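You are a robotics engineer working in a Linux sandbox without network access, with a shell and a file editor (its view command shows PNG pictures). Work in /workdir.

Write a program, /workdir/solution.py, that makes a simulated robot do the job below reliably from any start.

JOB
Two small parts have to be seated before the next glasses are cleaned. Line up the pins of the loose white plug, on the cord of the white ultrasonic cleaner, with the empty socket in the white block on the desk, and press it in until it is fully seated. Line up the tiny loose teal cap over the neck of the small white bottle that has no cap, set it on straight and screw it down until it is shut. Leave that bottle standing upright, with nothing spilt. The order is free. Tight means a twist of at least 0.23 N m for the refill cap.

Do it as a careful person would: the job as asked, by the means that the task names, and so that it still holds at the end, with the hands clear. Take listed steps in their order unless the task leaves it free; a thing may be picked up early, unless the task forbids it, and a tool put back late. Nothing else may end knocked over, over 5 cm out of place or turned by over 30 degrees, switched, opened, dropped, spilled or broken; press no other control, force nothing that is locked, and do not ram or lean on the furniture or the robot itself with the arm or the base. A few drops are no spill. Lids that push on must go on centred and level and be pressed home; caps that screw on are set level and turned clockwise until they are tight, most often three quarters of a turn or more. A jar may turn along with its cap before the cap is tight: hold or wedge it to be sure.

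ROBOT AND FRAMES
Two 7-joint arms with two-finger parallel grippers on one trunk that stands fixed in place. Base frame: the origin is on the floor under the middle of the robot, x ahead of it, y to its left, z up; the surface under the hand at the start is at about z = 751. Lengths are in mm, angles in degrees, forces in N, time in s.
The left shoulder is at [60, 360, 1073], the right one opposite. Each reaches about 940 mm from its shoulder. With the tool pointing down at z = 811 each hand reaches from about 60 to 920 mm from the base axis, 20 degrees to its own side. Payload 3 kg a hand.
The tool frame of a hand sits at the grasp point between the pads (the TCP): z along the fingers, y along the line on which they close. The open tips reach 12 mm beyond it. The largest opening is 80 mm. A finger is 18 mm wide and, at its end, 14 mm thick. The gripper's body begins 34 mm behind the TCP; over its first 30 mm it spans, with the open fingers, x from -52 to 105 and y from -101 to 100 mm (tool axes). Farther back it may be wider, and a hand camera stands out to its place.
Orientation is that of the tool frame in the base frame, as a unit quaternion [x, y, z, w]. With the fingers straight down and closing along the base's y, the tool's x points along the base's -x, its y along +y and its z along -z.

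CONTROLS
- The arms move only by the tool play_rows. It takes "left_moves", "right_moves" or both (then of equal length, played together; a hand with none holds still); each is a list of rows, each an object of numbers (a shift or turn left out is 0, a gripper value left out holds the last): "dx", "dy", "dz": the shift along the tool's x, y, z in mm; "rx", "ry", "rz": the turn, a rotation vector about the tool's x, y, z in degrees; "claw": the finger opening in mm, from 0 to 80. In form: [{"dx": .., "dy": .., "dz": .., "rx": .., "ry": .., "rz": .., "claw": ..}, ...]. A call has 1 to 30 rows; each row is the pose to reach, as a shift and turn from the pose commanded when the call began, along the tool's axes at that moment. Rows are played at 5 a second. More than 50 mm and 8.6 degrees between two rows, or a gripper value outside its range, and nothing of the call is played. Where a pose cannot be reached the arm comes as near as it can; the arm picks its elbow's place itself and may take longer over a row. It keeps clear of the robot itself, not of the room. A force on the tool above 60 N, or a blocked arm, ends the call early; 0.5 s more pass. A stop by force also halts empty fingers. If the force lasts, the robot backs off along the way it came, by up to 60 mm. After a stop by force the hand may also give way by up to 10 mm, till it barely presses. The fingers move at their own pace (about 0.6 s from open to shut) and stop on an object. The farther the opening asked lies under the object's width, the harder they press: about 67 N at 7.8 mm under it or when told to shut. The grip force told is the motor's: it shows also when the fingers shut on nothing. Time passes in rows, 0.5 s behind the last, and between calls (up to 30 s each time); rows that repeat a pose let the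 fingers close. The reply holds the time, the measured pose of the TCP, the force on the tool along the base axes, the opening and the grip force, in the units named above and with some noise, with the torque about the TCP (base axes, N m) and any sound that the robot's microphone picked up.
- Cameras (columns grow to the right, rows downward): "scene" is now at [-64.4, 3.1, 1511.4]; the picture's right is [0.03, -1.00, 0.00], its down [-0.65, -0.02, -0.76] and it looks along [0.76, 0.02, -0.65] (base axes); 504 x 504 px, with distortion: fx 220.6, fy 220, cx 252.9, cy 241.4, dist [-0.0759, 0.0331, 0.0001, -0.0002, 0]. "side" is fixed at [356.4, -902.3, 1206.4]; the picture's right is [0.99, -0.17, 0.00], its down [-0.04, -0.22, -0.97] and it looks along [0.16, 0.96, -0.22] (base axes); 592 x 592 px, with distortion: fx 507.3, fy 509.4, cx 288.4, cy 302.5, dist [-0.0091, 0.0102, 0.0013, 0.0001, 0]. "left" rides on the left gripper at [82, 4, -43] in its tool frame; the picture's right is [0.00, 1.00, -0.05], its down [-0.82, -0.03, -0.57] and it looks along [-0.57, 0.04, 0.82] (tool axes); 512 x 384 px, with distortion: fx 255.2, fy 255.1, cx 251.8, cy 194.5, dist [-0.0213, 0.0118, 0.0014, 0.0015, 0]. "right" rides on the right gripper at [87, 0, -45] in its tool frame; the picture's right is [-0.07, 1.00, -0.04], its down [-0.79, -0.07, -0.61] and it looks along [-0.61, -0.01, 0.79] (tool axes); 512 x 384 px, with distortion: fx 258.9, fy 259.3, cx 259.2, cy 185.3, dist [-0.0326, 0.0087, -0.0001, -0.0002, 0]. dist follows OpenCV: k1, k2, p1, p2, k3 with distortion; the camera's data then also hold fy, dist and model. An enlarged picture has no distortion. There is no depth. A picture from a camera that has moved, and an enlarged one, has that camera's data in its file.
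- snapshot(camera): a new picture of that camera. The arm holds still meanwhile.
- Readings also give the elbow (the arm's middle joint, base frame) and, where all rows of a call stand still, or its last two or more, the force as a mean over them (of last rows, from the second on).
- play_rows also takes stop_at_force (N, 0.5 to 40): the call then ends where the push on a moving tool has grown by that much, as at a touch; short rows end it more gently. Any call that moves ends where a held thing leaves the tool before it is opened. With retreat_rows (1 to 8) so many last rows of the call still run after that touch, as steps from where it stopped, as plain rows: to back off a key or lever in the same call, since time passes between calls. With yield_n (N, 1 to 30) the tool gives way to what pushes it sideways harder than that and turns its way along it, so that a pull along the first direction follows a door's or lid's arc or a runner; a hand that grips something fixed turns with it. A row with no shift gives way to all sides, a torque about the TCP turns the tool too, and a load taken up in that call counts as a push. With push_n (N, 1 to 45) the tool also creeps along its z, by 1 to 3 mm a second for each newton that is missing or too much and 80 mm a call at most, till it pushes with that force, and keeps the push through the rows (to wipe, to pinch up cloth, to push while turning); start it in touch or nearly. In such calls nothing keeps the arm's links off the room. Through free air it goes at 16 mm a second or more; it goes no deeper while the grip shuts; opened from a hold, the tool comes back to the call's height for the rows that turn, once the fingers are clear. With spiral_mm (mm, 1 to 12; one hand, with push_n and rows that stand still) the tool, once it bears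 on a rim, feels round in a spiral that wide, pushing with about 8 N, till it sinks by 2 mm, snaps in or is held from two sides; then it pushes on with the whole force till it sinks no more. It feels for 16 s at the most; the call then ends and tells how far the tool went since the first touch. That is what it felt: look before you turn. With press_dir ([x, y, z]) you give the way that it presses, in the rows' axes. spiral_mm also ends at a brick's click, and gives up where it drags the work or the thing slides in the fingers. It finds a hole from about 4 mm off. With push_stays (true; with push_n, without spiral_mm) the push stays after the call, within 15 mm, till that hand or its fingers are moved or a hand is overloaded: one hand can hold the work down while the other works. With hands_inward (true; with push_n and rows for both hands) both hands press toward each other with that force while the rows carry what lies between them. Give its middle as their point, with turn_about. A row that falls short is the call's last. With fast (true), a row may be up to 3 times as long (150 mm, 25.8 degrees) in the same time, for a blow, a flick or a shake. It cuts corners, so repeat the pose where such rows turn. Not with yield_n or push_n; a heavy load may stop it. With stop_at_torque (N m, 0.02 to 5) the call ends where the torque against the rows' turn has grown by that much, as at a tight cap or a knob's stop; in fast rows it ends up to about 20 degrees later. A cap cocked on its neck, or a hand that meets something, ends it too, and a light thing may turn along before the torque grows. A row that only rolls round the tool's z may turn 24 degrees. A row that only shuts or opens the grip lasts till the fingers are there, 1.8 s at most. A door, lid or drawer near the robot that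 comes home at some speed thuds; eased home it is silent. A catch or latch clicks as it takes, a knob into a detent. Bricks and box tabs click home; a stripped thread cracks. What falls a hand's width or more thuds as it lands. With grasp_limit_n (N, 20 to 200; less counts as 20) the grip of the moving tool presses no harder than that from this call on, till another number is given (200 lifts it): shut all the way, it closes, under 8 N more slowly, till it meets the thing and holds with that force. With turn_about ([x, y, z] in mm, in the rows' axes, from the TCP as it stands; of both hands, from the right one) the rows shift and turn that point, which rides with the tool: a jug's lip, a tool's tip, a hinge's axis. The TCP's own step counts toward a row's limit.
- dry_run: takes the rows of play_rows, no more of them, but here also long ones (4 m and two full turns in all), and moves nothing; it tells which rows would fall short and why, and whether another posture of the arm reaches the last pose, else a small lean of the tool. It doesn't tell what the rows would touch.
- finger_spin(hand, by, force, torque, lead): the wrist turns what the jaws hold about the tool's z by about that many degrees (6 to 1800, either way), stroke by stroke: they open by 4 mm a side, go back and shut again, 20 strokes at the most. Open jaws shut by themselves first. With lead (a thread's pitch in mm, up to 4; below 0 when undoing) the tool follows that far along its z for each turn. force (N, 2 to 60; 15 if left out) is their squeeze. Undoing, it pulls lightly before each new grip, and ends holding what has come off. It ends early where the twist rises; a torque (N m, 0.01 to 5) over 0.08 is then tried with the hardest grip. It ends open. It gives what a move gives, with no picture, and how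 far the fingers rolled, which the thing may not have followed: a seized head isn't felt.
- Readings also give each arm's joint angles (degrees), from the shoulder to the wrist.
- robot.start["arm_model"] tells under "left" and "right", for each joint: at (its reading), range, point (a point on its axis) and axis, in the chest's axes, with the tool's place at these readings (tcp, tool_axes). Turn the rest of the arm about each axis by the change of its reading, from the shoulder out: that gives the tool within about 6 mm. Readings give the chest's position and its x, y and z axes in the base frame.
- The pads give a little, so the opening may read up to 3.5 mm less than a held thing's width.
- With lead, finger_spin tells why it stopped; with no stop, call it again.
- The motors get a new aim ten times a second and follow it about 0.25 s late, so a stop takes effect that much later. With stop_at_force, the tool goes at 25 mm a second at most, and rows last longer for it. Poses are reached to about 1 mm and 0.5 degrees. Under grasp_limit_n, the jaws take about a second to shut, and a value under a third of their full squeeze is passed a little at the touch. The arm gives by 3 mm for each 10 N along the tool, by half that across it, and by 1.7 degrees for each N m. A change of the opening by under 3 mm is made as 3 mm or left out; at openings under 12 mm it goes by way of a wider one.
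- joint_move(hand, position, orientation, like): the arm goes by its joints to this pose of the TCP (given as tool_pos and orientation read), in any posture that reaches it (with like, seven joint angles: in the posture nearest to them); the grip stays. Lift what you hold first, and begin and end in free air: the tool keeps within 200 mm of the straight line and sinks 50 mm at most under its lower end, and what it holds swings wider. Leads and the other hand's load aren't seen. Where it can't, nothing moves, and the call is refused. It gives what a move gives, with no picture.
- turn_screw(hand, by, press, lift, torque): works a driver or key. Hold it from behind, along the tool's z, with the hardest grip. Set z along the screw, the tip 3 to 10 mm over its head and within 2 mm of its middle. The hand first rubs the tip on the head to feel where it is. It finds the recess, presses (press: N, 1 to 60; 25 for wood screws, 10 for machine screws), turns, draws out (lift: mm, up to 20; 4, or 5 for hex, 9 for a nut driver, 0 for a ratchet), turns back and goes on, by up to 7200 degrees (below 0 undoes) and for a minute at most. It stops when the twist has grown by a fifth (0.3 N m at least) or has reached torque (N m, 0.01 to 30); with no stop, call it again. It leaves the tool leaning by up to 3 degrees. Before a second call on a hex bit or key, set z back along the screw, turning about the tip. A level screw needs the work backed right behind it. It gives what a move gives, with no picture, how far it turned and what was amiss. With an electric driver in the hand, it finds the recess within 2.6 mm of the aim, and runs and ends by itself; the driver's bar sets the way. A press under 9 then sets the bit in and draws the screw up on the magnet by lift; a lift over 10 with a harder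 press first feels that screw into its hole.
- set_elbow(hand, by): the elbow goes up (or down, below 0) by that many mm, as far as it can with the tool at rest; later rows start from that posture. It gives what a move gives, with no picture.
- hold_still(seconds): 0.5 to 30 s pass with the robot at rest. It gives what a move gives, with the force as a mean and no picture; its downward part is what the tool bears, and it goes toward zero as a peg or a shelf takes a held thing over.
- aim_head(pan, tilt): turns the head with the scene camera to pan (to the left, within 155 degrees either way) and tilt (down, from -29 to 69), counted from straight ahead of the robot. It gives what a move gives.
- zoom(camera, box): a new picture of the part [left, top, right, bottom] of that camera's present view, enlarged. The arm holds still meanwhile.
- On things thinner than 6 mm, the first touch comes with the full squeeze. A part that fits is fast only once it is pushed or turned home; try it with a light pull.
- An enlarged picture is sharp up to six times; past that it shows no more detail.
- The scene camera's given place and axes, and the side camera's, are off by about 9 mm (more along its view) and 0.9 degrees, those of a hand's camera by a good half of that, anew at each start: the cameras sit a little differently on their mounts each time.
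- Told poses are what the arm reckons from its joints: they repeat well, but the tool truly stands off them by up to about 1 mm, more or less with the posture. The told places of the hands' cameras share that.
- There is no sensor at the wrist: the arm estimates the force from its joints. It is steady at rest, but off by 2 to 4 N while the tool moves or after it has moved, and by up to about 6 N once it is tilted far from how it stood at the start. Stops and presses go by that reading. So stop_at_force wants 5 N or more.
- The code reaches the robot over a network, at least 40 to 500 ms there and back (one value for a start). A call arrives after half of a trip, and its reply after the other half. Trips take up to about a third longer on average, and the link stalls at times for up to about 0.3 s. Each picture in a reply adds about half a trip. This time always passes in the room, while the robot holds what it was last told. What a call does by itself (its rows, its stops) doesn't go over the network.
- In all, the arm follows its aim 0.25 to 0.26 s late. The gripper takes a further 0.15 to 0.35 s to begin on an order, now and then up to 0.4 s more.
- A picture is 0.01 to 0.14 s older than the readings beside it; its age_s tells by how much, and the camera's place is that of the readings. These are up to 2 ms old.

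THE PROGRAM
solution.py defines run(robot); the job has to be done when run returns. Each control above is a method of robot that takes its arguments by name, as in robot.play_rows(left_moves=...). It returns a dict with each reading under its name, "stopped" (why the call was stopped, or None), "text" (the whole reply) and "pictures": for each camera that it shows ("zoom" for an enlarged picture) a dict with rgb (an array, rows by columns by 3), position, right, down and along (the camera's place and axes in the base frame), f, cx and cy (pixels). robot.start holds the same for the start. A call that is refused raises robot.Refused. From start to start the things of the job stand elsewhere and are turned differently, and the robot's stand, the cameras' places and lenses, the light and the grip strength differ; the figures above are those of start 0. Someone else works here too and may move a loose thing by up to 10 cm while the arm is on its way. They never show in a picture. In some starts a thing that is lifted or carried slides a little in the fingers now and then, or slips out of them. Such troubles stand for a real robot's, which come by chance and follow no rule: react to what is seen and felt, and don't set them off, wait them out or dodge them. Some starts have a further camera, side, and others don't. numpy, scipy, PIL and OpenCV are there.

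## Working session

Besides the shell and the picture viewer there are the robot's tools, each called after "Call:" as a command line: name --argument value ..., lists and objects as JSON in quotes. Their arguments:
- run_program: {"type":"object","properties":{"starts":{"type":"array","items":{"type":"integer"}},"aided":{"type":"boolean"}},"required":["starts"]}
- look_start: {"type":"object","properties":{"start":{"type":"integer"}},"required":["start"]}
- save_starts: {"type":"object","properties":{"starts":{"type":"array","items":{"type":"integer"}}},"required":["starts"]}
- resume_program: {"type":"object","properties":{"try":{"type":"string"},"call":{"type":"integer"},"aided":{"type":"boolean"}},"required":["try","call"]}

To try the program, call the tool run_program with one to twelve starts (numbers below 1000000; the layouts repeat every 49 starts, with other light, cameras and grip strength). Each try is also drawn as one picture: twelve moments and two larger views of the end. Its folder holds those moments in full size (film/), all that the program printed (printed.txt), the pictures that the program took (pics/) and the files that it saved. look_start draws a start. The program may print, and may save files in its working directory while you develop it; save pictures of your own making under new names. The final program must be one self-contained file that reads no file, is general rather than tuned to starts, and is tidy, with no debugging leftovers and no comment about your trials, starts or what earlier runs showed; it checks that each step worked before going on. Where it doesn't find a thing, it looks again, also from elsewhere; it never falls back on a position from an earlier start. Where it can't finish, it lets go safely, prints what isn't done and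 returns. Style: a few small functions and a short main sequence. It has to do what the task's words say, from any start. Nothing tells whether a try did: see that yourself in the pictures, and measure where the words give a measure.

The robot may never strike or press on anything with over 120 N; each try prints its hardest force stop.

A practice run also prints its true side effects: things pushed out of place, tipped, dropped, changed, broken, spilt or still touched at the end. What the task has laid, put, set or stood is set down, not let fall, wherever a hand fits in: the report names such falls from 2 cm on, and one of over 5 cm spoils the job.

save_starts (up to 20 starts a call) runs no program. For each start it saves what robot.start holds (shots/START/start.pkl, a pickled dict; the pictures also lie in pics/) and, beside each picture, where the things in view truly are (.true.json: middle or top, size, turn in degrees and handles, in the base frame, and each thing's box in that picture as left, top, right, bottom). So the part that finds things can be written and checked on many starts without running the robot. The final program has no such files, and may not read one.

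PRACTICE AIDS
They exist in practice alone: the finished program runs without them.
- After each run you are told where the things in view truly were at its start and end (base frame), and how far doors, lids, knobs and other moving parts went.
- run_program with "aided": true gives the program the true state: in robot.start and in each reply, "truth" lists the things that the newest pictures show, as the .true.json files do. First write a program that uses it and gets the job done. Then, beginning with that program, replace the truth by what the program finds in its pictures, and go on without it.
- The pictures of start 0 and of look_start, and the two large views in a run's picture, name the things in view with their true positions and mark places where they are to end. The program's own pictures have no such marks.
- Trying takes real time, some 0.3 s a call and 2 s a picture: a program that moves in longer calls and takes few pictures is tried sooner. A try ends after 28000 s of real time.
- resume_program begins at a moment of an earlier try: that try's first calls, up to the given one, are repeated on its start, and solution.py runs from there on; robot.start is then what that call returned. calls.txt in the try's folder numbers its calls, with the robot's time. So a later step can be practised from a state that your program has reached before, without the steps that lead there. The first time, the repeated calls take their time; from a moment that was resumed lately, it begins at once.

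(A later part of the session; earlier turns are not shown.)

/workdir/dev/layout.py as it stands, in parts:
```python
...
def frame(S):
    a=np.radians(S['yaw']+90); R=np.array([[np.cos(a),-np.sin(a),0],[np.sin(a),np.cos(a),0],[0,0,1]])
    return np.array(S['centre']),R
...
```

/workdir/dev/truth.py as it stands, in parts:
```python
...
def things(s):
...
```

```bash
cd /workdir && cat dev/base1.py dev/truth.py dev/layout.py dev/mont.py dev/ov.py; cat solution.py | tail -80
```

```text
import numpy as np, pickle, time
from scipy.spatial.transform import Rotation as Rot
np.set_printoptions(precision=2,suppress=True,linewidth=200)
D=np.diag([-1.,1,-1])
Z=lambda a:Rot.from_euler('z',a,degrees=True).as_matrix()
Y=lambda a:Rot.from_euler('y',a,degrees=True).as_matrix()
X=lambda a:Rot.from_euler('x',a,degrees=True).as_matrix()
class Rig:
    def __init__(s, robot):
        s.r=robot; s.last=robot.start; s.log=open('log.txt','w')
    def pose(s,h='right'):
        return np.array(s.last[h+'_tool_pos'],float), Rot.from_quat(s.last[h+'_orientation']).as_matrix()
    def do(s,name,**kw):
        s.last=getattr(s.r,name)(**kw); return s.last
    def rows(s,rows,h='right',**kw): return s.do('play_rows',**{h+'_moves':rows},**kw)
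    def move(s,h,p,R,claw=None,step=45,**kw):
        p0,R0=s.pose(h); p=np.array(p,float)
        d=R0.T@(p-p0); rv=np.degrees(Rot.from_matrix(R0.T@R).as_rotvec())
        n=max(1,int(np.ceil(max(np.linalg.norm(d)/step,np.linalg.norm(rv)/8))))
        rows=[]
        for i in range(1,n+1):
            row=dict(zip(('dx','dy','dz','rx','ry','rz'),map(float,np.r_[d,rv]*i/n)))
            if claw is not None: row['claw']=claw
            rows.append(row)
        return s.rows(rows,h,**kw)
    def settle(s,h,p,R,tol=.25,n=8):
        es=[]
        for i in range(n):
            e=np.linalg.norm(s.pose(h)[0]-p); es.append(round(float(e),2))
            if e<tol: break
            s.move(h,p,R)
        print('  settle',es,file=s.log,flush=True)
    def show(s,tag,names=('refill cap','refill bottle'),h='right'):
        o=s.last;T=tr(o)
        f=lambda n:(T[n]['centre'],T[n]['yaw'],T[n]['tilt']) if n in T else None
        extra=[l[:230] for l in o['text'].split('\n') if not l.startswith(('left_','right_','chest','head','time','right joints','left joints'))]
        print(tag,o['time'],o[h+'_tool_pos'],'F',o[h+'_wrist_force'],'T',o[h+'_ft_torque'],'gap',o[h+'_finger_gap'],o[h+'_grasp_force'],'q7',o[h+'_joint angles'][6],*[f(n) for n in names],extra or '',file=s.log,flush=True)
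def tr(o):
    T={}
    for t in o['truth']:
        if t['name']=='refill cap' and t['centre'][1]>400: continue
        T[t['name']]=t
    return T
def proj(c,P):
    d=np.array(P,float)-c['position']
    z=d@c['along']
    return np.array([c['cx']+c['f']*(d@c['right'])/z,c['cy']+c['f']*(d@c['down'])/z]),z
def zoom(robot,cam,c,P,half):
    u,z=proj(c,P); r=half*c['f']/z; H,W=c['rgb'].shape[:2]
    return robot.zoom(camera=cam,box=[max(0,int(u[0]-r)),max(0,int(u[1]-r)),min(W,int(u[0]+r)),min(H,int(u[1]+r))])
import json,glob,pickle
def things(s):
    out={}
    for f in glob.glob(f'/workdir/shots/{s}/pics/*.true.json'):
        for t in json.load(open(f))['things']:
            n=t['name']
            if n=='refill cap' and t['centre'][2]>800: n='other cap'
            if n in out and out[n]['centre']!=t['centre']: n=n+'2'
            out[n]=t
    return out
if __name__=='__main__':
    names=set()
    for s in range(60):
        T=things(s); names|=set(T)
        def f(n):
            t=T.get(n)
            if not t: return 'None'
            return '%s %s y%d t%d'%([int(x) for x in t['centre']],[int(x) for x in t['size']],t['yaw'],t['tilt'])
        print(s,'P',f('ultrasonic cleaner plug'),'S',f('socket'),'B',f('refill bottle'),'C',f('refill cap'))
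    print(names)
    for s in range(60):
        T=things(s)
        print(s,'U',f('ultrasonic cleaner'),'K',f('keyboard'),'O',f('other cap'), T.get('ultrasonic cleaner cord',{}).get('top_z'))
import sys; sys.path.insert(0,'dev')
from truth import *
import numpy as np, cv2, json, glob
def frame(S):
    a=np.radians(S['yaw']+90); R=np.array([[np.cos(a),-np.sin(a),0],[np.sin(a),np.cos(a),0],[0,0,1]])
    return np.array(S['centre']),R
if __name__=='__main__':
    im=np.full((1000,1300,3),255,np.uint8)
    def px(p): return (int(1000-p[1]),int(300-p[0]))
    acc={}
    for s in range(49):
        T=things(s); o,R=frame(T['socket'])
        for f in glob.glob(f'runs/006_start{s}/truth.json'):
            for l in json.load(open(f)):
                for t in l:
                    if t['name']!='refill cap': T.setdefault(t['name'],t)
        for n,t in T.items():
            p=R.T@(np.array(t['centre'])-o)
            acc.setdefault(n,[]).append(np.r_[p,t.get('yaw',0)-T['socket']['yaw']-90])
            col={'ultrasonic cleaner plug':(0,0,255),'refill bottle':(255,0,0),'refill cap':(0,160,0)}.get(n,(120,120,120))
            if 'cord' in n: continue
            cv2.circle(im,px(p),4,col,-1)
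            if n in('ultrasonic cleaner plug','refill bottle'): cv2.putText(im,str(s),px(p),0,0.4,col,1)
            if n=='ultrasonic cleaner plug':
                a=np.radians(t['yaw']-T['socket']['yaw']-90-90)
                cv2.line(im,px(p),px(p+25*np.array([np.cos(a),np.sin(a),0])),col,1)
        cv2.circle(im,px(R.T@(np.array([300,0,0])-o)),2,(0,0,0),-1)
    for n,a in acc.items():
        a=np.array(a); print(n,len(a),a.min(0).round(),a.max(0).round())
        cv2.putText(im,n,px(a.mean(0)[:3]+[15,0,0]),0,0.4,(0,0,0),1)
    cv2.imwrite('/tmp/a.png',im)
import sys,cv2,numpy as np
def mont(files,out,cols=3,scale=1.0,crop=None,labels=None):
    ims=[]
    for i,f in enumerate(files):
        im=cv2.imread(f) if isinstance(f,str) else f
        if im is None: continue
        if crop: im=im[crop[1]:crop[3],crop[0]:crop[2]]
        if scale!=1: im=cv2.resize(im,None,fx=scale,fy=scale,interpolation=cv2.INTER_CUBIC if scale>1 else cv2.INTER_AREA)
        im=im.copy()
        lab=labels[i] if labels else (f[-30:] if isinstance(f,str) else '')
        cv2.putText(im,str(lab),(3,12),0,0.4,(0,255,255),1)
        ims.append(im)
    h=max(i.shape[0] for i in ims);w=max(i.shape[1] for i in ims)
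    rows=(len(ims)+cols-1)//cols
    M=np.zeros((rows*h,cols*w,3),np.uint8)
    for k,i in enumerate(ims):
        M[k//cols*h:k//cols*h+i.shape[0],k%cols*w:k%cols*w+i.shape[1]]=i
    cv2.imwrite(out,M)
if __name__=='__main__':
    mont(sys.argv[4:],sys.argv[1],int(sys.argv[2]),float(sys.argv[3]))
import sys,json,cv2,numpy as np,itertools
sys.path.insert(0,'dev')
from truth import *; from layout import frame; from mont import mont
BOX={'shelf':((-75,235),(95,1000),(255,276)),'beam':((-75,235),(70,95),(236,276)),'block':((8,70),(-52,52),(0,128)),
'cleaner':((-250,-124),(292,498),(0,98)),'leg':((50,200),(70,95),(0,30)),'lamp':((-80,70),(-230,-80),(300,456)),'mat':((-295,240),(50,1200),(0,2)),'desk':((-560,250),(-330,1400),(-1,0)),
'glasses':((-60,95),(225,378),(0,46)),'pc':((130,260),(400,600),(0,170))}
def cam(f):
    c=json.load(open(f[:-4]+'.json')); return c
def pr(c,P):
    R=np.array([c['right'],c['down'],c['along']]); d=(P-c['position'])@R.T
    x=d[:,:2]/np.maximum(d[:,2:],1); r2=(x**2).sum(1,keepdims=True); k=c.get('dist',[0,0])
    x=x*(1+k[0]*r2+k[1]*r2**2)
    return x*[c['f'],c.get('fy',c['f'])]+[c['cx'],c['cy']],(d[:,2]>20)&(r2[:,0]<3)
def draw(s,f,sc=1.5):
    o,R=frame(things(s)['socket']); o=o+R@[-11,0,-80]
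    im=cv2.imread(f); im=cv2.resize((255*(im/255.)**.6).astype(np.uint8),None,fx=sc,fy=sc); c=cam(f)
    for n,b in BOX.items():
        V=np.array(list(itertools.product(*b)),float)
        for i,j in itertools.combinations(range(8),2):
            if bin(i^j).count('1')==1:
                u,ok=pr(c,np.linspace(V[i],V[j],30)@R.T+o)
                cv2.polylines(im,[(u[ok]*sc).astype(np.int32)],False,(0,255,0),1)
    return im
if __name__=='__main__':
    mont([draw(0,'runs/008_start0/pics/%s.png'%n,1.2) for n in('025_right','028_right','030_right','003_side')]+[draw(0,'runs/006_start0/pics/008_zoom.png',1.2),draw(2,'shots/2/pics/000_side.png',1.2)],'/tmp/a.png',3)
np.set_printoptions(precision=2,suppress=True,linewidth=200)
D=np.diag([-1.,1,-1])
Z=lambda a:Rot.from_euler('z',a,degrees=True).as_matrix()
Y=lambda a:Rot.from_euler('y',a,degrees=True).as_matrix()
X=lambda a:Rot.from_euler('x',a,degrees=True).as_matrix()
class Rig:
    def __init__(s, robot):
        s.r=robot; s.last=robot.start; s.log=open('log.txt','w')
    def pose(s,h='right'):
        return np.array(s.last[h+'_tool_pos'],float), Rot.from_quat(s.last[h+'_orientation']).as_matrix()
    def do(s,name,**kw):
        s.last=getattr(s.r,name)(**kw); return s.last
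    def rows(s,rows,h='right',**kw): return s.do('play_rows',**{h+'_moves':rows},**kw)
    def move(s,h,p,R,claw=None,step=45,**kw):
        p0,R0=s.pose(h); p=np.array(p,float)
        d=R0.T@(p-p0); rv=np.degrees(Rot.from_matrix(R0.T@R).as_rotvec())
        n=max(1,int(np.ceil(max(np.linalg.norm(d)/step,np.linalg.norm(rv)/8))))
        rows=[]
        for i in range(1,n+1):
            row=dict(zip(('dx','dy','dz','rx','ry','rz'),map(float,np.r_[d,rv]*i/n)))
            if claw is not None: row['claw']=claw
            rows.append(row)
        return s.rows(rows,h,**kw)
    def settle(s,h,p,R,tol=.25,n=8):
        es=[]
        for i in range(n):
            e=np.linalg.norm(s.pose(h)[0]-p); es.append(round(float(e),2))
            if e<tol: break
            s.move(h,p,R)
        print('  settle',es,file=s.log,flush=True)
    def show(s,tag,names=('refill cap','refill bottle'),h='right'):
        o=s.last;T=tr(o)
        f=lambda n:(T[n]['centre'],T[n]['yaw'],T[n]['tilt']) if n in T else None
        extra=[l[:230] for l in o['text'].split('\n') if not l.startswith(('left_','right_','chest','head','time','right joints','left joints'))]
        print(tag,o['time'],o[h+'_tool_pos'],'F',o[h+'_wrist_force'],'T',o[h+'_ft_torque'],'gap',o[h+'_finger_gap'],o[h+'_grasp_force'],'q7',o[h+'_joint angles'][6],*[f(n) for n in names],extra or '',file=s.log,flush=True)
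def tr(o):
    T={}
    for t in o['truth']:
        if t['name']=='refill cap' and t['centre'][1]>400: continue
        T[t['name']]=t
    return T
def proj(c,P):
    d=np.array(P,float)-c['position']
    z=d@c['along']
    return np.array([c['cx']+c['f']*(d@c['right'])/z,c['cy']+c['f']*(d@c['down'])/z]),z
def zoom(robot,cam,c,P,half):
    u,z=proj(c,P); r=half*c['f']/z; H,W=c['rgb'].shape[:2]
    return robot.zoom(camera=cam,box=[max(0,int(u[0]-r)),max(0,int(u[1]-r)),min(W,int(u[0]+r)),min(H,int(u[1]+r))])
def run(robot):
    g=Rig(robot); T=tr(robot.start)
    B=np.array(T['refill bottle']['centre']); C=np.array(T['refill cap']['centre'])
    g.move('left',[400,480,1200],D)
    g.move('right',C+[0,0,160],D,claw=50)
    for k in range(6):
        g.rows([{'dz':-5}]); a=g.pose()[0]; g.rows([{'dz':i} for i in range(1,6)],stop_at_force=5); print(a,g.pose()[0],file=g.log)
    for k in range(4):
        g.rows([{}]); print('nil',g.pose()[0],file=g.log)
    for k in range(10):
        g.rows([{'dx':0.2}]); print('dx',g.pose()[0],file=g.log)
    for k in range(10):
        g.rows([{'dz':0.3}]); print('dz',g.pose()[0],file=g.log)
    g.move('right',C+[0,0,8],D,step=20)
    g.rows([{'claw':0}],grasp_limit_n=50); g.show('grip')
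    g.move('right',C+[0,0,160],D)
    g.move('right',B+[0,0,110],D)
    M=B+[0,0,52]
    def at(off,th,**k):
        R=Y(th)@D; g.move('right',M+off-R@[0,0,15.5],R,**k); g.show('at %s %s'%(off,th))
    c=robot.snapshot(camera='right')['pictures']['right']; tip=g.pose()[0]-[0,0,15]
    at([2,0,8],12,step=15)
    at([2,0,0],12,step=2,stop_at_force=5); zoom(robot,'right',c,tip,25)
    at([-2,0,0],12,step=1); zoom(robot,'right',c,tip,25)
    at([-2,0,-1],6,step=.5,stop_at_force=5)
    at([-1,0,-2],0,step=.5,stop_at_force=5); zoom(robot,'right',c,tip,25)
    at([0,0,-14],0,step=1,stop_at_force=5); zoom(robot,'right',c,tip,25)
    if g.pose()[0][2]>M[2]+13.5: return
    for k in range(8):
        g.do('finger_spin',hand='right',by=90,force=20,torque=0.3,lead=3); g.show('spin')
    zoom(robot,'right',c,tip,25)
    g.rows([{'claw':50}]); g.rows([{'dz':-20},{'dz':-50}]); g.show('up')
```

```bash
cd /workdir && ls runs/006_start0/pics runs/008_start0/pics | head -150 | tr '\n' ' ' && python3 dev/mont.py /tmp/a.png 2 1.3 shots/0/pics/000_scene.png shots/0/pics/000_side.png shots/2/pics/000_side.png runs/006_start0/pics/008_zoom.png; cat shots/0/pics/000_scene.true.json | head -c 2500
```

```text
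runs/006_start0/pics: 000_left.json 000_left.png 000_right.json 000_right.png 000_scene.json 000_scene.png 000_side.json 000_side.png 005_scene.json 005_scene.png 006_zoom.json 006_zoom.png 007_zoom.json 007_zoom.png 008_zoom.json 008_zoom.png 009_zoom.json 009_zoom.png 010_zoom.json 010_zoom.png  runs/008_start0/pics: 000_left.json 000_left.png 000_right.json 000_right.png 000_scene.json 000_scene.png 000_side.json 000_side.png 003_side.json 003_side.png 006_side.json 006_side.png 017_right.json 017_right.png 018_side.json 018_side.png 021_side.json 021_side.png 025_right.json 025_right.png 028_right.json 028_right.png 030_right.json 030_right.png {"time_s": 0.0, "things": [{"name": "ultrasonic cleaner plug", "centre": [597.0, -12.0, 773.0], "size": [36.0, 40.0, 43.0], "yaw": -139.0, "tilt": 18, "foot_top_z": [747.0, 800.0], "box": [255, 266, 266, 277]}, {"name": "socket", "centre": [845.0, -198.0, 831.0], "size": [84.0, 84.0, 22.0], "yaw": -86.0, "tilt": 90, "foot_top_z": [789.0, 873.0], "box": [287, 224, 305, 237]}, {"name": "refill bottle", "centre": [306.0, 183.0, 803.0], "size": [44.0, 44.0, 104.0], "yaw": 168.0, "tilt": 0, "foot_top_z": [751.0, 855.0], "box": [198, 317, 213, 340]}, {"name": "cleaner lid", "centre": [633.0, 183.0, 845.0], "handles": [[583.0, 180.0, 845.0]], "moves": "turns", "axis": [-0.07, 1.0, 0.0], "pivot": [681.0, 187.0, 838.0], "now": -0.0, "shut_open": [0.0, 98.0], "box": [196, 247, 238, 264]}, {"name": "keyboard", "centre": [834.0, 110.0, 1041.0], "size": [421.0, 127.0, 27.0], "yaw": -95.0, "tilt": 0, "foot_top_z": [1027.0, 1055.0], "box": [187, 187, 280, 206]}, {"name": "cleaner start button", "centre": [576.0, 119.0, 835.0], "handles": [[576.0, 119.0, 837.0]], "moves": "slides", "axis": [0.0, 0.0, -1.0], "now": -0.0, "shut_open": [0.0, 2.0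]}, {"name": "refill cap", "centre": [555.0, 468.0, 852.0], "size": [26.0, 26.0, 15.0], "yaw": -111.0, "tilt": 0, "foot_top_z": [845.0, 860.0], "box": [146, 263, 152, 270]}, {"name": "ultrasonic cleaner", "centre": [622.0, 183.0, 794.0], "size": [205.0, 125.0, 82.0], "yaw": -86.0, "tilt": 0, "foot_top_z": [753.0, 835.0], "box": [193, 249, 241, 281]}, {"name": "ultrasonic cleaner cord", "centre": [656.0, 1.0, 804.0], "corners": [[709.0, -20.0, 772.0], [651.0, 81.0, 767.0], [569.0, 13.0, 819.0], [709.0, -44.0, 807.0]], "top_z": 850.0, "box": [241, 248, 267, 273]}, {"name": "refill cap", "centre": [455.0, -96.0, 759.0], "size": [26.0, 26.0, 15.0], "yaw": -89.0, "tilt": 0, "foot_top_z": [751.0, 766.0], "box": [277, 297, 283, 304]}]}
```

View /tmp/a.png

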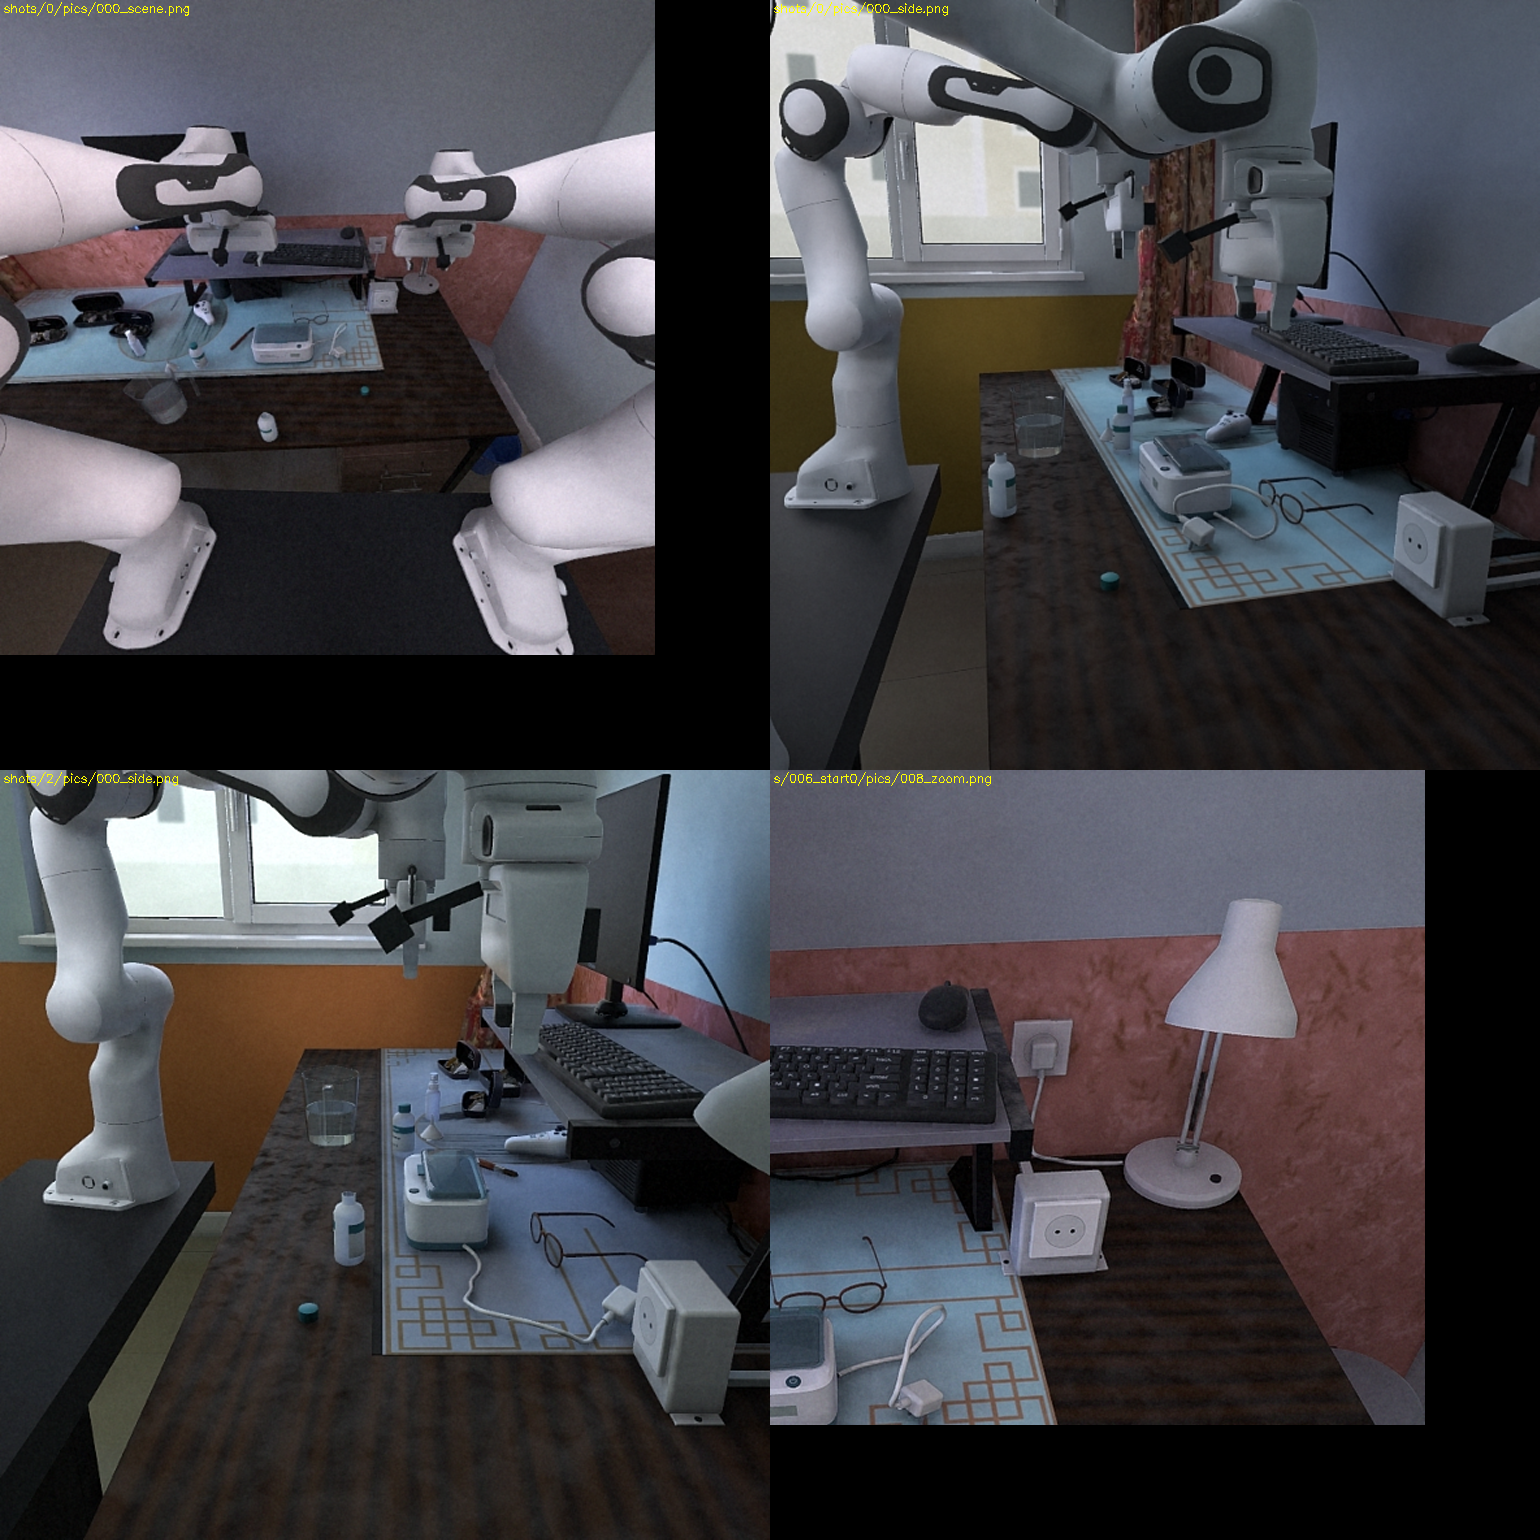

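```bash
cd /workdir && python3 - <<'E'
import pickle,numpy as np
s=pickle.load(open('shots/0/start.pkl','rb'))
print(s.keys())
for k,v in s['arm_model']['right'].items(): print(k,v)
print({k:v for k,v in s['pictures']['right'].items() if k!='rgb'})
print([ (k,s[k]) for k in s if k.startswith(('chest','head'))])
import sys; sys.path.insert(0,'dev')
from truth import *; from layout import frame
for i in range(49):
    T=things(i);o,R=frame(T['socket']);o=o+R@[-11,0,-80]
    p=T['ultrasonic cleaner plug']
    st=pickle.load(open(f'shots/{i}/start.pkl','rb'))
    print(i,(R.T@(p['centre']-o)).round(),'cordaz',(p['yaw']-T['socket']['yaw']-180+180)%360-180,'tilt',p['tilt'],'S',o.round(),'B',T['refill bottle']['centre'][:2], st['chest position'],st['chest axes'][0])
E
cat runs/011_start17/log.txt | tail -22 | cut -c1-330
```

```text
dict_keys(['stopped', 'text', 'time', 'left_tool_pos', 'left_orientation', 'left_wrist_force', 'left_ft_torque', 'left_finger_gap', 'left_grasp_force', 'left_joint angles', 'left_elbow', 'right_tool_pos', 'right_orientation', 'right_wrist_force', 'right_ft_torque', 'right_finger_gap', 'right_grasp_force', 'right_joint angles', 'right_elbow', 'chest position', 'chest axes', 'head pan, tilt', 'pictures', 'arm_model'])
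at [6.73, -2.17, 4.76, 111.77, 0.18, 70.4, 11.43]
range [[-164.0, 164.0], [-99.0, 99.0], [-164.0, 164.0], [6.0, 174.0], [-164.0, 164.0], [-33.0, 179.0], [-209.0, 119.0]]
point [[60.0, -360.0, 0.0], [60.0, -360.0, 0.0], [48.1, -361.4, 315.8], [128.9, -345.0, 318.9], [510.6, -267.6, 267.7], [510.6, -267.6, 267.7], [596.8, -250.2, 160.7]]
axis [[0.0, 0.0, 1.0], [-0.1173, 0.9931, 0.0], [-0.0376, -0.0044, 0.9993], [-0.1991, 0.98, -0.0031], [0.9233, 0.1866, -0.3357], [-0.1981, 0.9802, -0.0001], [-0.0001, -0.0001, -1.0]]
slides [False, False, False, False, False, False, False]
tcp [596.8, -250.2, 60.7]
tool_axes [[-1.0, 0.0, 0.0001], [0.0, 1.0, -0.0001], [-0.0001, -0.0001, -1.0]]
{'position': array([ 509.9, -250.4, 1179.2]), 'right': array([0.0661, 0.9971, 0.0377]), 'down': array([ 0.7879, -0.0754,  0.6113]), 'along': array([ 0.6124, -0.0107, -0.7905]), 'f': 258.9, 'cx': 259.2, 'cy': 185.3, 'fy': 259.3, 'dist': array([-0.0326,  0.0087, -0.0001, -0.0002,  0.    ]), 'model': 'radial', 'age_s': 0.032}
[('chest position', [0.0, -0.1, 1073.1]), ('chest axes', [[1.0, -0.0004, 0.0], [0.0004, 1.0, 0.0], [0.0, 0.0, 1.0]]), ('head pan, tilt', [1.8, 40.3])]
0 [-223.  203.   22.] cordaz 127.0 tilt 18 S [ 834. -199.  751.] B [306.0, 183.0] [0.0, -0.1, 1073.1] [1.0, -0.0004, 0.0]
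1 [ 17. 209.  21.] cordaz -8.0 tilt 28 S [ 850. -240.  744.] B [355.0, 170.0] [0.2, -0.1, 1072.9] [1.0, 0.0003, 0.0]
2 [ 17. 112.  21.] cordaz -146.0 tilt 25 S [ 795. -154.  741.] B [455.0, 114.0] [0.0, -0.1, 1073.0] [1.0, -0.0002, 0.0]
3 [-264.  135.   21.] cordaz -69.0 tilt 25 S [ 838. -127.  747.] B [513.0, -113.0] [0.0, -0.1, 1073.2] [1.0, 0.0004, 0.0]
4 [-114.  144.   21.] cordaz 82.0 tilt 29 S [ 891. -167.  744.] B [488.0, 121.0] [0.0, -0.0, 1073.0] [1.0, 0.0002, 0.0]
5 [-200.  161.   22.] cordaz -27.0 tilt 13 S [ 962. -184.  756.] B [446.0, -19.0] [-0.0, 0.1, 1073.0] [1.0, -0.0004, 0.0]
6 [-143.  199.   21.] cordaz -34.0 tilt 26 S [ 788. -202.  744.] B [325.0, 201.0] [0.1, -0.1, 1073.1] [1.0, 0.0003, 0.0]
7 [  5. 128.  21.] cordaz -137.0 tilt 25 S [ 801. -227.  752.] B [444.0, 82.0] [0.0, -0.0, 1072.9] [1.0, -0.0002, 0.0]
8 [-18. 145.  20.] cordaz -51.0 tilt 27 S [911. -53. 752.] B [575.0, 62.0] [0.1, 0.1, 1073.1] [1.0, 0.0, 0.0]
9 [-229.   66.   21.] cordaz 119.0 tilt 33 S [ 961. -150.  754.] B [457.0, 129.0] [0.0, 0.0, 1072.9] [1.0, 0.0, 0.0]
10 [-133.  112.   23.] cordaz 54.0 tilt 47 S [ 790. -198.  744.] B [457.0, 94.0] [0.1, -0.1, 1073.0] [1.0, 0.0, 0.0]
11 [-99. 211.  21.] cordaz -11.0 tilt 27 S [ 783. -134.  754.] B [432.0, 53.0] [0.0, -0.1, 1072.9] [1.0, 0.0003, 0.0]
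12 [-238.  193.   22.] cordaz -69.0 tilt 23 S [ 919. -140.  755.] B [440.0, 88.0] [-0.0, 0.1, 1073.1] [1.0, -0.0005, 0.0]
13 [-161.  166.   21.] cordaz -130.0 tilt 28 S [ 898. -230.  741.] B [535.0, 182.0] [-0.1, 0.0, 1073.2] [1.0, -0.0001, 0.0]
14 [-239.  186.   23.] cordaz 11.0 tilt 1 S [926. -77. 741.] B [546.0, 194.0] [0.0, 0.2, 1073.0] [1.0, -0.0003, 0.0]
15 [-66. 187.  23.] cordaz 168.0 tilt 1 S [ 918. -206.  749.] B [444.0, 164.0] [0.0, 0.0, 1073.0] [1.0, 0.0, 0.0]
16 [-44. 116.  24.] cordaz -161.0 tilt 37 S [ 753. -199.  739.] B [430.0, -117.0] [0.1, 0.0, 1073.0] [1.0, -0.0002, 0.0]
17 [-211.  177.   23.] cordaz 12.0 tilt 46 S [ 908. -172.  740.] B [505.0, 48.0] [-0.1, -0.1, 1072.9] [1.0, -0.0002, 0.0]
18 [-149.   91.   22.] cordaz -126.0 tilt 18 S [785. -63. 742.] B [342.0, 104.0] [-0.0, -0.1, 1072.9] [1.0, 0.0003, 0.0]
19 [-50. 107.  21.] cordaz 30.0 tilt 29 S [ 813. -189.  754.] B [401.0, 144.0] [0.2, 0.1, 1073.0] [1.0, -0.0003, 0.0]
20 [-228.  136.   23.] cordaz 73.0 tilt 14 S [ 889. -234.  748.] B [485.0, 1.0] [-0.0, 0.2, 1073.2] [1.0, 0.0, 0.0]
21 [-77.  76.  20.] cordaz -81.0 tilt 29 S [ 902. -164.  749.] B [588.0, 201.0] [0.1, -0.1, 1073.1] [1.0, -0.0002, 0.0]
22 [-178.  199.   21.] cordaz 73.0 tilt 25 S [ 764. -186.  754.] B [328.0, 119.0] [0.1, -0.0, 1073.0] [1.0, 0.0001, 0.0]
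23 [-66. 110.  21.] cordaz -130.0 tilt 25 S [941. -50. 739.] B [497.0, 328.0] [0.0, 0.1, 1072.9] [1.0, 0.0, 0.0]
24 [-208.  238.   19.] cordaz 75.0 tilt 35 S [ 883. -226.  755.] B [568.0, -142.0] [0.0, -0.1, 1073.1] [1.0, 0.0, 0.0]
25 [-196.  135.   23.] cordaz -78.0 tilt 48 S [ 927. -104.  751.] B [540.0, 94.0] [-0.2, -0.0, 1072.9] [1.0, -0.0002, 0.0]
26 [-66. 144.  21.] cordaz 25.0 tilt 30 S [ 933. -210.  749.] B [481.0, 60.0] [0.1, -0.1, 1072.9] [1.0, -0.0004, 0.0]
27 [-210.  208.   22.] cordaz 35.0 tilt 8 S [ 819. -150.  756.] B [475.0, 198.0] [0.1, 0.2, 1073.1] [1.0, 0.0002, 0.0]
28 [-115.  178.   21.] cordaz -118.0 tilt 25 S [910. -97. 739.] B [417.0, -42.0] [-0.2, -0.1, 1072.9] [1.0, 0.0002, 0.0]
29 [-249.  105.   23.] cordaz 46.0 tilt 1 S [ 806. -124.  749.] B [427.0, 160.0] [-0.0, -0.2, 1073.0] [1.0, 0.0, 0.0]
30 [-186.  126.   22.] cordaz 92.0 tilt 14 S [ 890. -248.  756.] B [438.0, 90.0] [-0.1, -0.0, 1073.0] [1.0, 0.0, 0.0]
31 [-130.  217.   21.] cordaz 35.0 tilt 27 S [ 905. -162.  755.] B [424.0, -127.0] [-0.0, 0.1, 1073.0] [1.0, 0.0, 0.0]
32 [-258.  236.   17.] cordaz 123.0 tilt 45 S [ 940. -276.  757.] B [553.0, 68.0] [-0.0, -0.1, 1072.9] [1.0, -0.0002, 0.0]
33 [ 42. 190.  23.] cordaz 155.0 tilt 13 S [ 819. -145.  740.] B [387.0, 273.0] [0.0, 0.1, 1073.0] [1.0, 0.0005, 0.0]
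34 [ -4. 179.  21.] cordaz 43.0 tilt 29 S [ 816. -176.  752.] B [385.0, 151.0] [0.0, 0.0, 1073.2] [1.0, 0.0, 0.0]
35 [-194.  203.   22.] cordaz 23.0 tilt 17 S [ 811. -270.  743.] B [435.0, 224.0] [0.1, 0.1, 1073.1] [1.0, 0.0002, 0.0]
36 [-233.  179.   19.] cordaz -142.0 tilt 70 S [ 913. -293.  748.] B [580.0, 120.0] [0.1, -0.1, 1072.9] [1.0, 0.0, 0.0]
37 [-222.  182.   21.] cordaz 162.0 tilt 28 S [ 814. -131.  739.] B [426.0, 176.0] [0.1, 0.0, 1073.1] [1.0, 0.0002, 0.0]
38 [-197.  143.   21.] cordaz -27.0 tilt 28 S [ 772. -134.  743.] B [387.0, 156.0] [0.2, -0.0, 1073.0] [1.0, 0.0003, 0.0]
39 [-192.  197.   18.] cordaz 129.0 tilt 45 S [ 957. -254.  751.] B [471.0, 142.0] [0.1, -0.1, 1072.8] [1.0, 0.0001, 0.0]
40 [-277.  174.   23.] cordaz -14.0 tilt 1 S [ 973. -152.  750.] B [555.0, 117.0] [0.0, -0.0, 1073.0] [1.0, -0.0004, 0.0]
41 [-233.  176.   23.] cordaz -46.0 tilt 4 S [851. -68. 756.] B [417.0, 281.0] [-0.1, 0.0, 1073.0] [1.0, 0.0, 0.0]
42 [-135.  184.   22.] cordaz -71.0 tilt 17 S [ 893. -198.  756.] B [540.0, 263.0] [-0.0, 0.0, 1073.0] [1.0, -0.0001, 0.0]
43 [-220.   88.   23.] cordaz -150.0 tilt 1 S [ 830. -187.  757.] B [349.0, -60.0] [-0.3, 0.0, 1072.9] [1.0, 0.0, 0.0]
44 [-20. 139.  22.] cordaz 102.0 tilt 19 S [ 774. -112.  755.] B [436.0, 122.0] [-0.1, -0.2, 1073.3] [1.0, 0.0, 0.0]
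45 [ 20. 148.  21.] cordaz -23.0 tilt 29 S [ 818. -243.  739.] B [404.0, 141.0] [0.0, -0.0, 1072.9] [1.0, 0.0002, 0.0]
46 [-65. 133.  21.] cordaz -27.0 tilt 28 S [906. -79. 749.] B [561.0, 285.0] [-0.1, -0.1, 1073.0] [1.0, -0.0003, 0.0]
47 [-262.  177.   23.] cordaz 8.0 tilt 3 S [ 819. -180.  747.] B [328.0, 5.0] [0.1, 0.3, 1073.1] [1.0, 0.0, 0.0]
48 [-232.  174.   23.] cordaz -10.0 tilt 0 S [947. -92. 748.] B [603.0, 181.0] [0.2, -0.0, 1073.0] [1.0, -0.0004, 0.0]
dz [533.7 -65.6 907. ]
dz [533.7 -65.6 905.8]
dz [533.7 -65.6 905.9]
dz [533.7 -65.6 905.9]
dz [533.8 -65.5 905.9]
dz [533.9 -65.6 904.9]
grip 41.2 [536.5, -66.2, 756.2] F [0.1, -1.5, -0.9] T [0.12, -0.05, -0.23] gap 24.0 49.5 q7 40.1 ([536.0, -66.0, 748.0], -110.0, 0) ([504.0, 48.0, 792.0], 152.0, 0) 
at [2, 0, 8] 12 45.1 [509.7, 48.4, 867.7] F [1.7, 1.0, 0.4] T [-0.07, 0.17, -0.22] gap 24.0 50.0 q7 40.9 ([507.0, 48.0, 860.0], -110.0, 12) ([504.0, 48.0, 792.0], 152.0, 0) 
at [2, 0, 0] 12 46.7 [510.3, 48.2, 859.5] F [2.0, 0.1, 1.0] T [-0.04, 0.23, -0.1] gap 24.0 50.3 q7 41.0 ([508.0, 48.0, 851.0], -110.0, 12) ([504.0, 48.0, 792.0], 152.0, 0) 
at [-2, 0, 0] 12 48.4 [506.7, 48.0, 859.0] F [4.9, 0.6, 1.1] T [-0.13, 0.43, -0.12] gap 24.0 49.7 q7 41.9 ([505.0, 48.0, 851.0], -110.0, 12) ([503.0, 48.0, 793.0], 152.0, 1) 
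at [-2, 0, -1] 6 50.1 [504.6, 47.9, 859.3] F [2.6, 0.1, 1.4] T [0.2, 0.23, -0.06] gap 24.0 49.9 q7 44.6 ([503.0, 48.0, 851.0], -110.0, 6) ([503.0, 48.0, 793.0], 152.0, 1) 
at [-1, 0, -2] 0 51.6 [504.4, 48.2, 859.0] F [0.0, 1.3, -0.4] T [-0.04, 0.09, -0.04] gap 24.2 50.1 q7 47.7 ([504.0, 48.0, 851.0], -110.0, 2) ([503.0, 48.0, 792.0], 153.0, 0) ["stopped in row 4 (right hand): the force on the tool changed by as much as was asked; the commanded pose now lies on the row's line, as far along as the t
at [0, 0, -14] 0 54.3 [505.5, 48.2, 852.7] F [-0.1, 0.1, 0.9] T [0.05, 0.01, -0.21] gap 24.0 50.1 q7 48.5 ([505.0, 48.0, 844.0], -110.0, 0) ([505.0, 48.0, 793.0], 153.0, 0) ["stopped in row 10 (right hand): the force on the tool changed by as much as was asked; the commanded pose now lies on the row's line, as far along as the t
spin 62.0 [504.8, 48.1, 852.3] F [-0.8, 0.2, 0.5] T [-0.12, -0.14, -0.02] gap 38.4 0.0 q7 118.9 ([505.0, 49.0, 844.0], 160.0, 0) ([505.0, 49.0, 792.0], 107.0, 0) ['fingers rolled: 90.0', 'strokes: 2']
spin 84.0 [504.8, 47.4, 851.5] F [-0.8, 0.1, -1.7] T [0.06, -0.23, -0.24] gap 38.4 0.0 q7 93.0 ([506.0, 47.0, 844.0], 71.0, 0) ([506.0, 47.0, 792.0], 49.0, 0) ['fingers rolled: 90.0', 'strokes: 2']
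spin 98.4 [505.0, 46.9, 851.1] F [1.3, -0.6, -1.1] T [0.08, 0.1, -0.08] gap 38.4 0.0 q7 119.0 ([504.0, 47.0, 843.0], -19.0, 0) ([504.0, 47.0, 792.0], -11.0, 0) ['fingers rolled: 90.0', 'strokes: 2']
spin 120.4 [504.5, 46.6, 850.8] F [-0.3, -1.0, -0.7] T [0.03, 0.09, -0.19] gap 38.4 0.0 q7 92.7 ([504.0, 49.0, 843.0], -108.0, 0) ([504.0, 49.0, 792.0], -59.0, 0) ['fingers rolled: 90.0', 'strokes: 2']
spin 135.1 [504.1, 46.7, 850.5] F [0.3, 0.9, -0.6] T [-0.12, 0.17, -0.14] gap 38.4 0.0 q7 118.8 ([504.0, 47.0, 843.0], 162.0, 0) ([504.0, 47.0, 792.0], -120.0, 0) ['fingers rolled: 90.0', 'strokes: 2']
spin 157.5 [503.9, 45.9, 850.1] F [1.5, -1.1, 0.5] T [0.27, 0.19, -0.21] gap 38.4 0.0 q7 92.6 ([504.0, 47.0, 843.0], 72.0, 0) ([504.0, 47.0, 792.0], 180.0, 0) ['fingers rolled: 90.0', 'strokes: 2']
spin 171.9 [503.4, 46.0, 849.9] F [-2.2, -0.1, 0.2] T [0.16, -0.44, -0.14] gap 38.4 0.1 q7 118.9 ([504.0, 46.0, 842.0], -18.0, 0) ([504.0, 46.0, 792.0], 120.0, 0) ['fingers rolled: 90.0', 'strokes: 2']
spin 194.2 [503.1, 46.3, 849.3] F [0.6, -0.1, -1.7] T [0.06, 0.07, -0.22] gap 38.4 0.1 q7 93.4 ([503.0, 47.0, 842.0], -107.0, 0) ([503.0, 47.0, 792.0], 67.0, 0) ['fingers rolled: 90.0', 'strokes: 2']
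up 196.5 [502.7, 45.6, 898.8] F [0.1, 0.7, -1.3] T [-0.15, -0.11, -0.2] gap 50.4 0.0 q7 95.3 ([503.0, 47.0, 842.0], -107.0, 0) ([503.0, 47.0, 792.0], 67.0, 0) 
```

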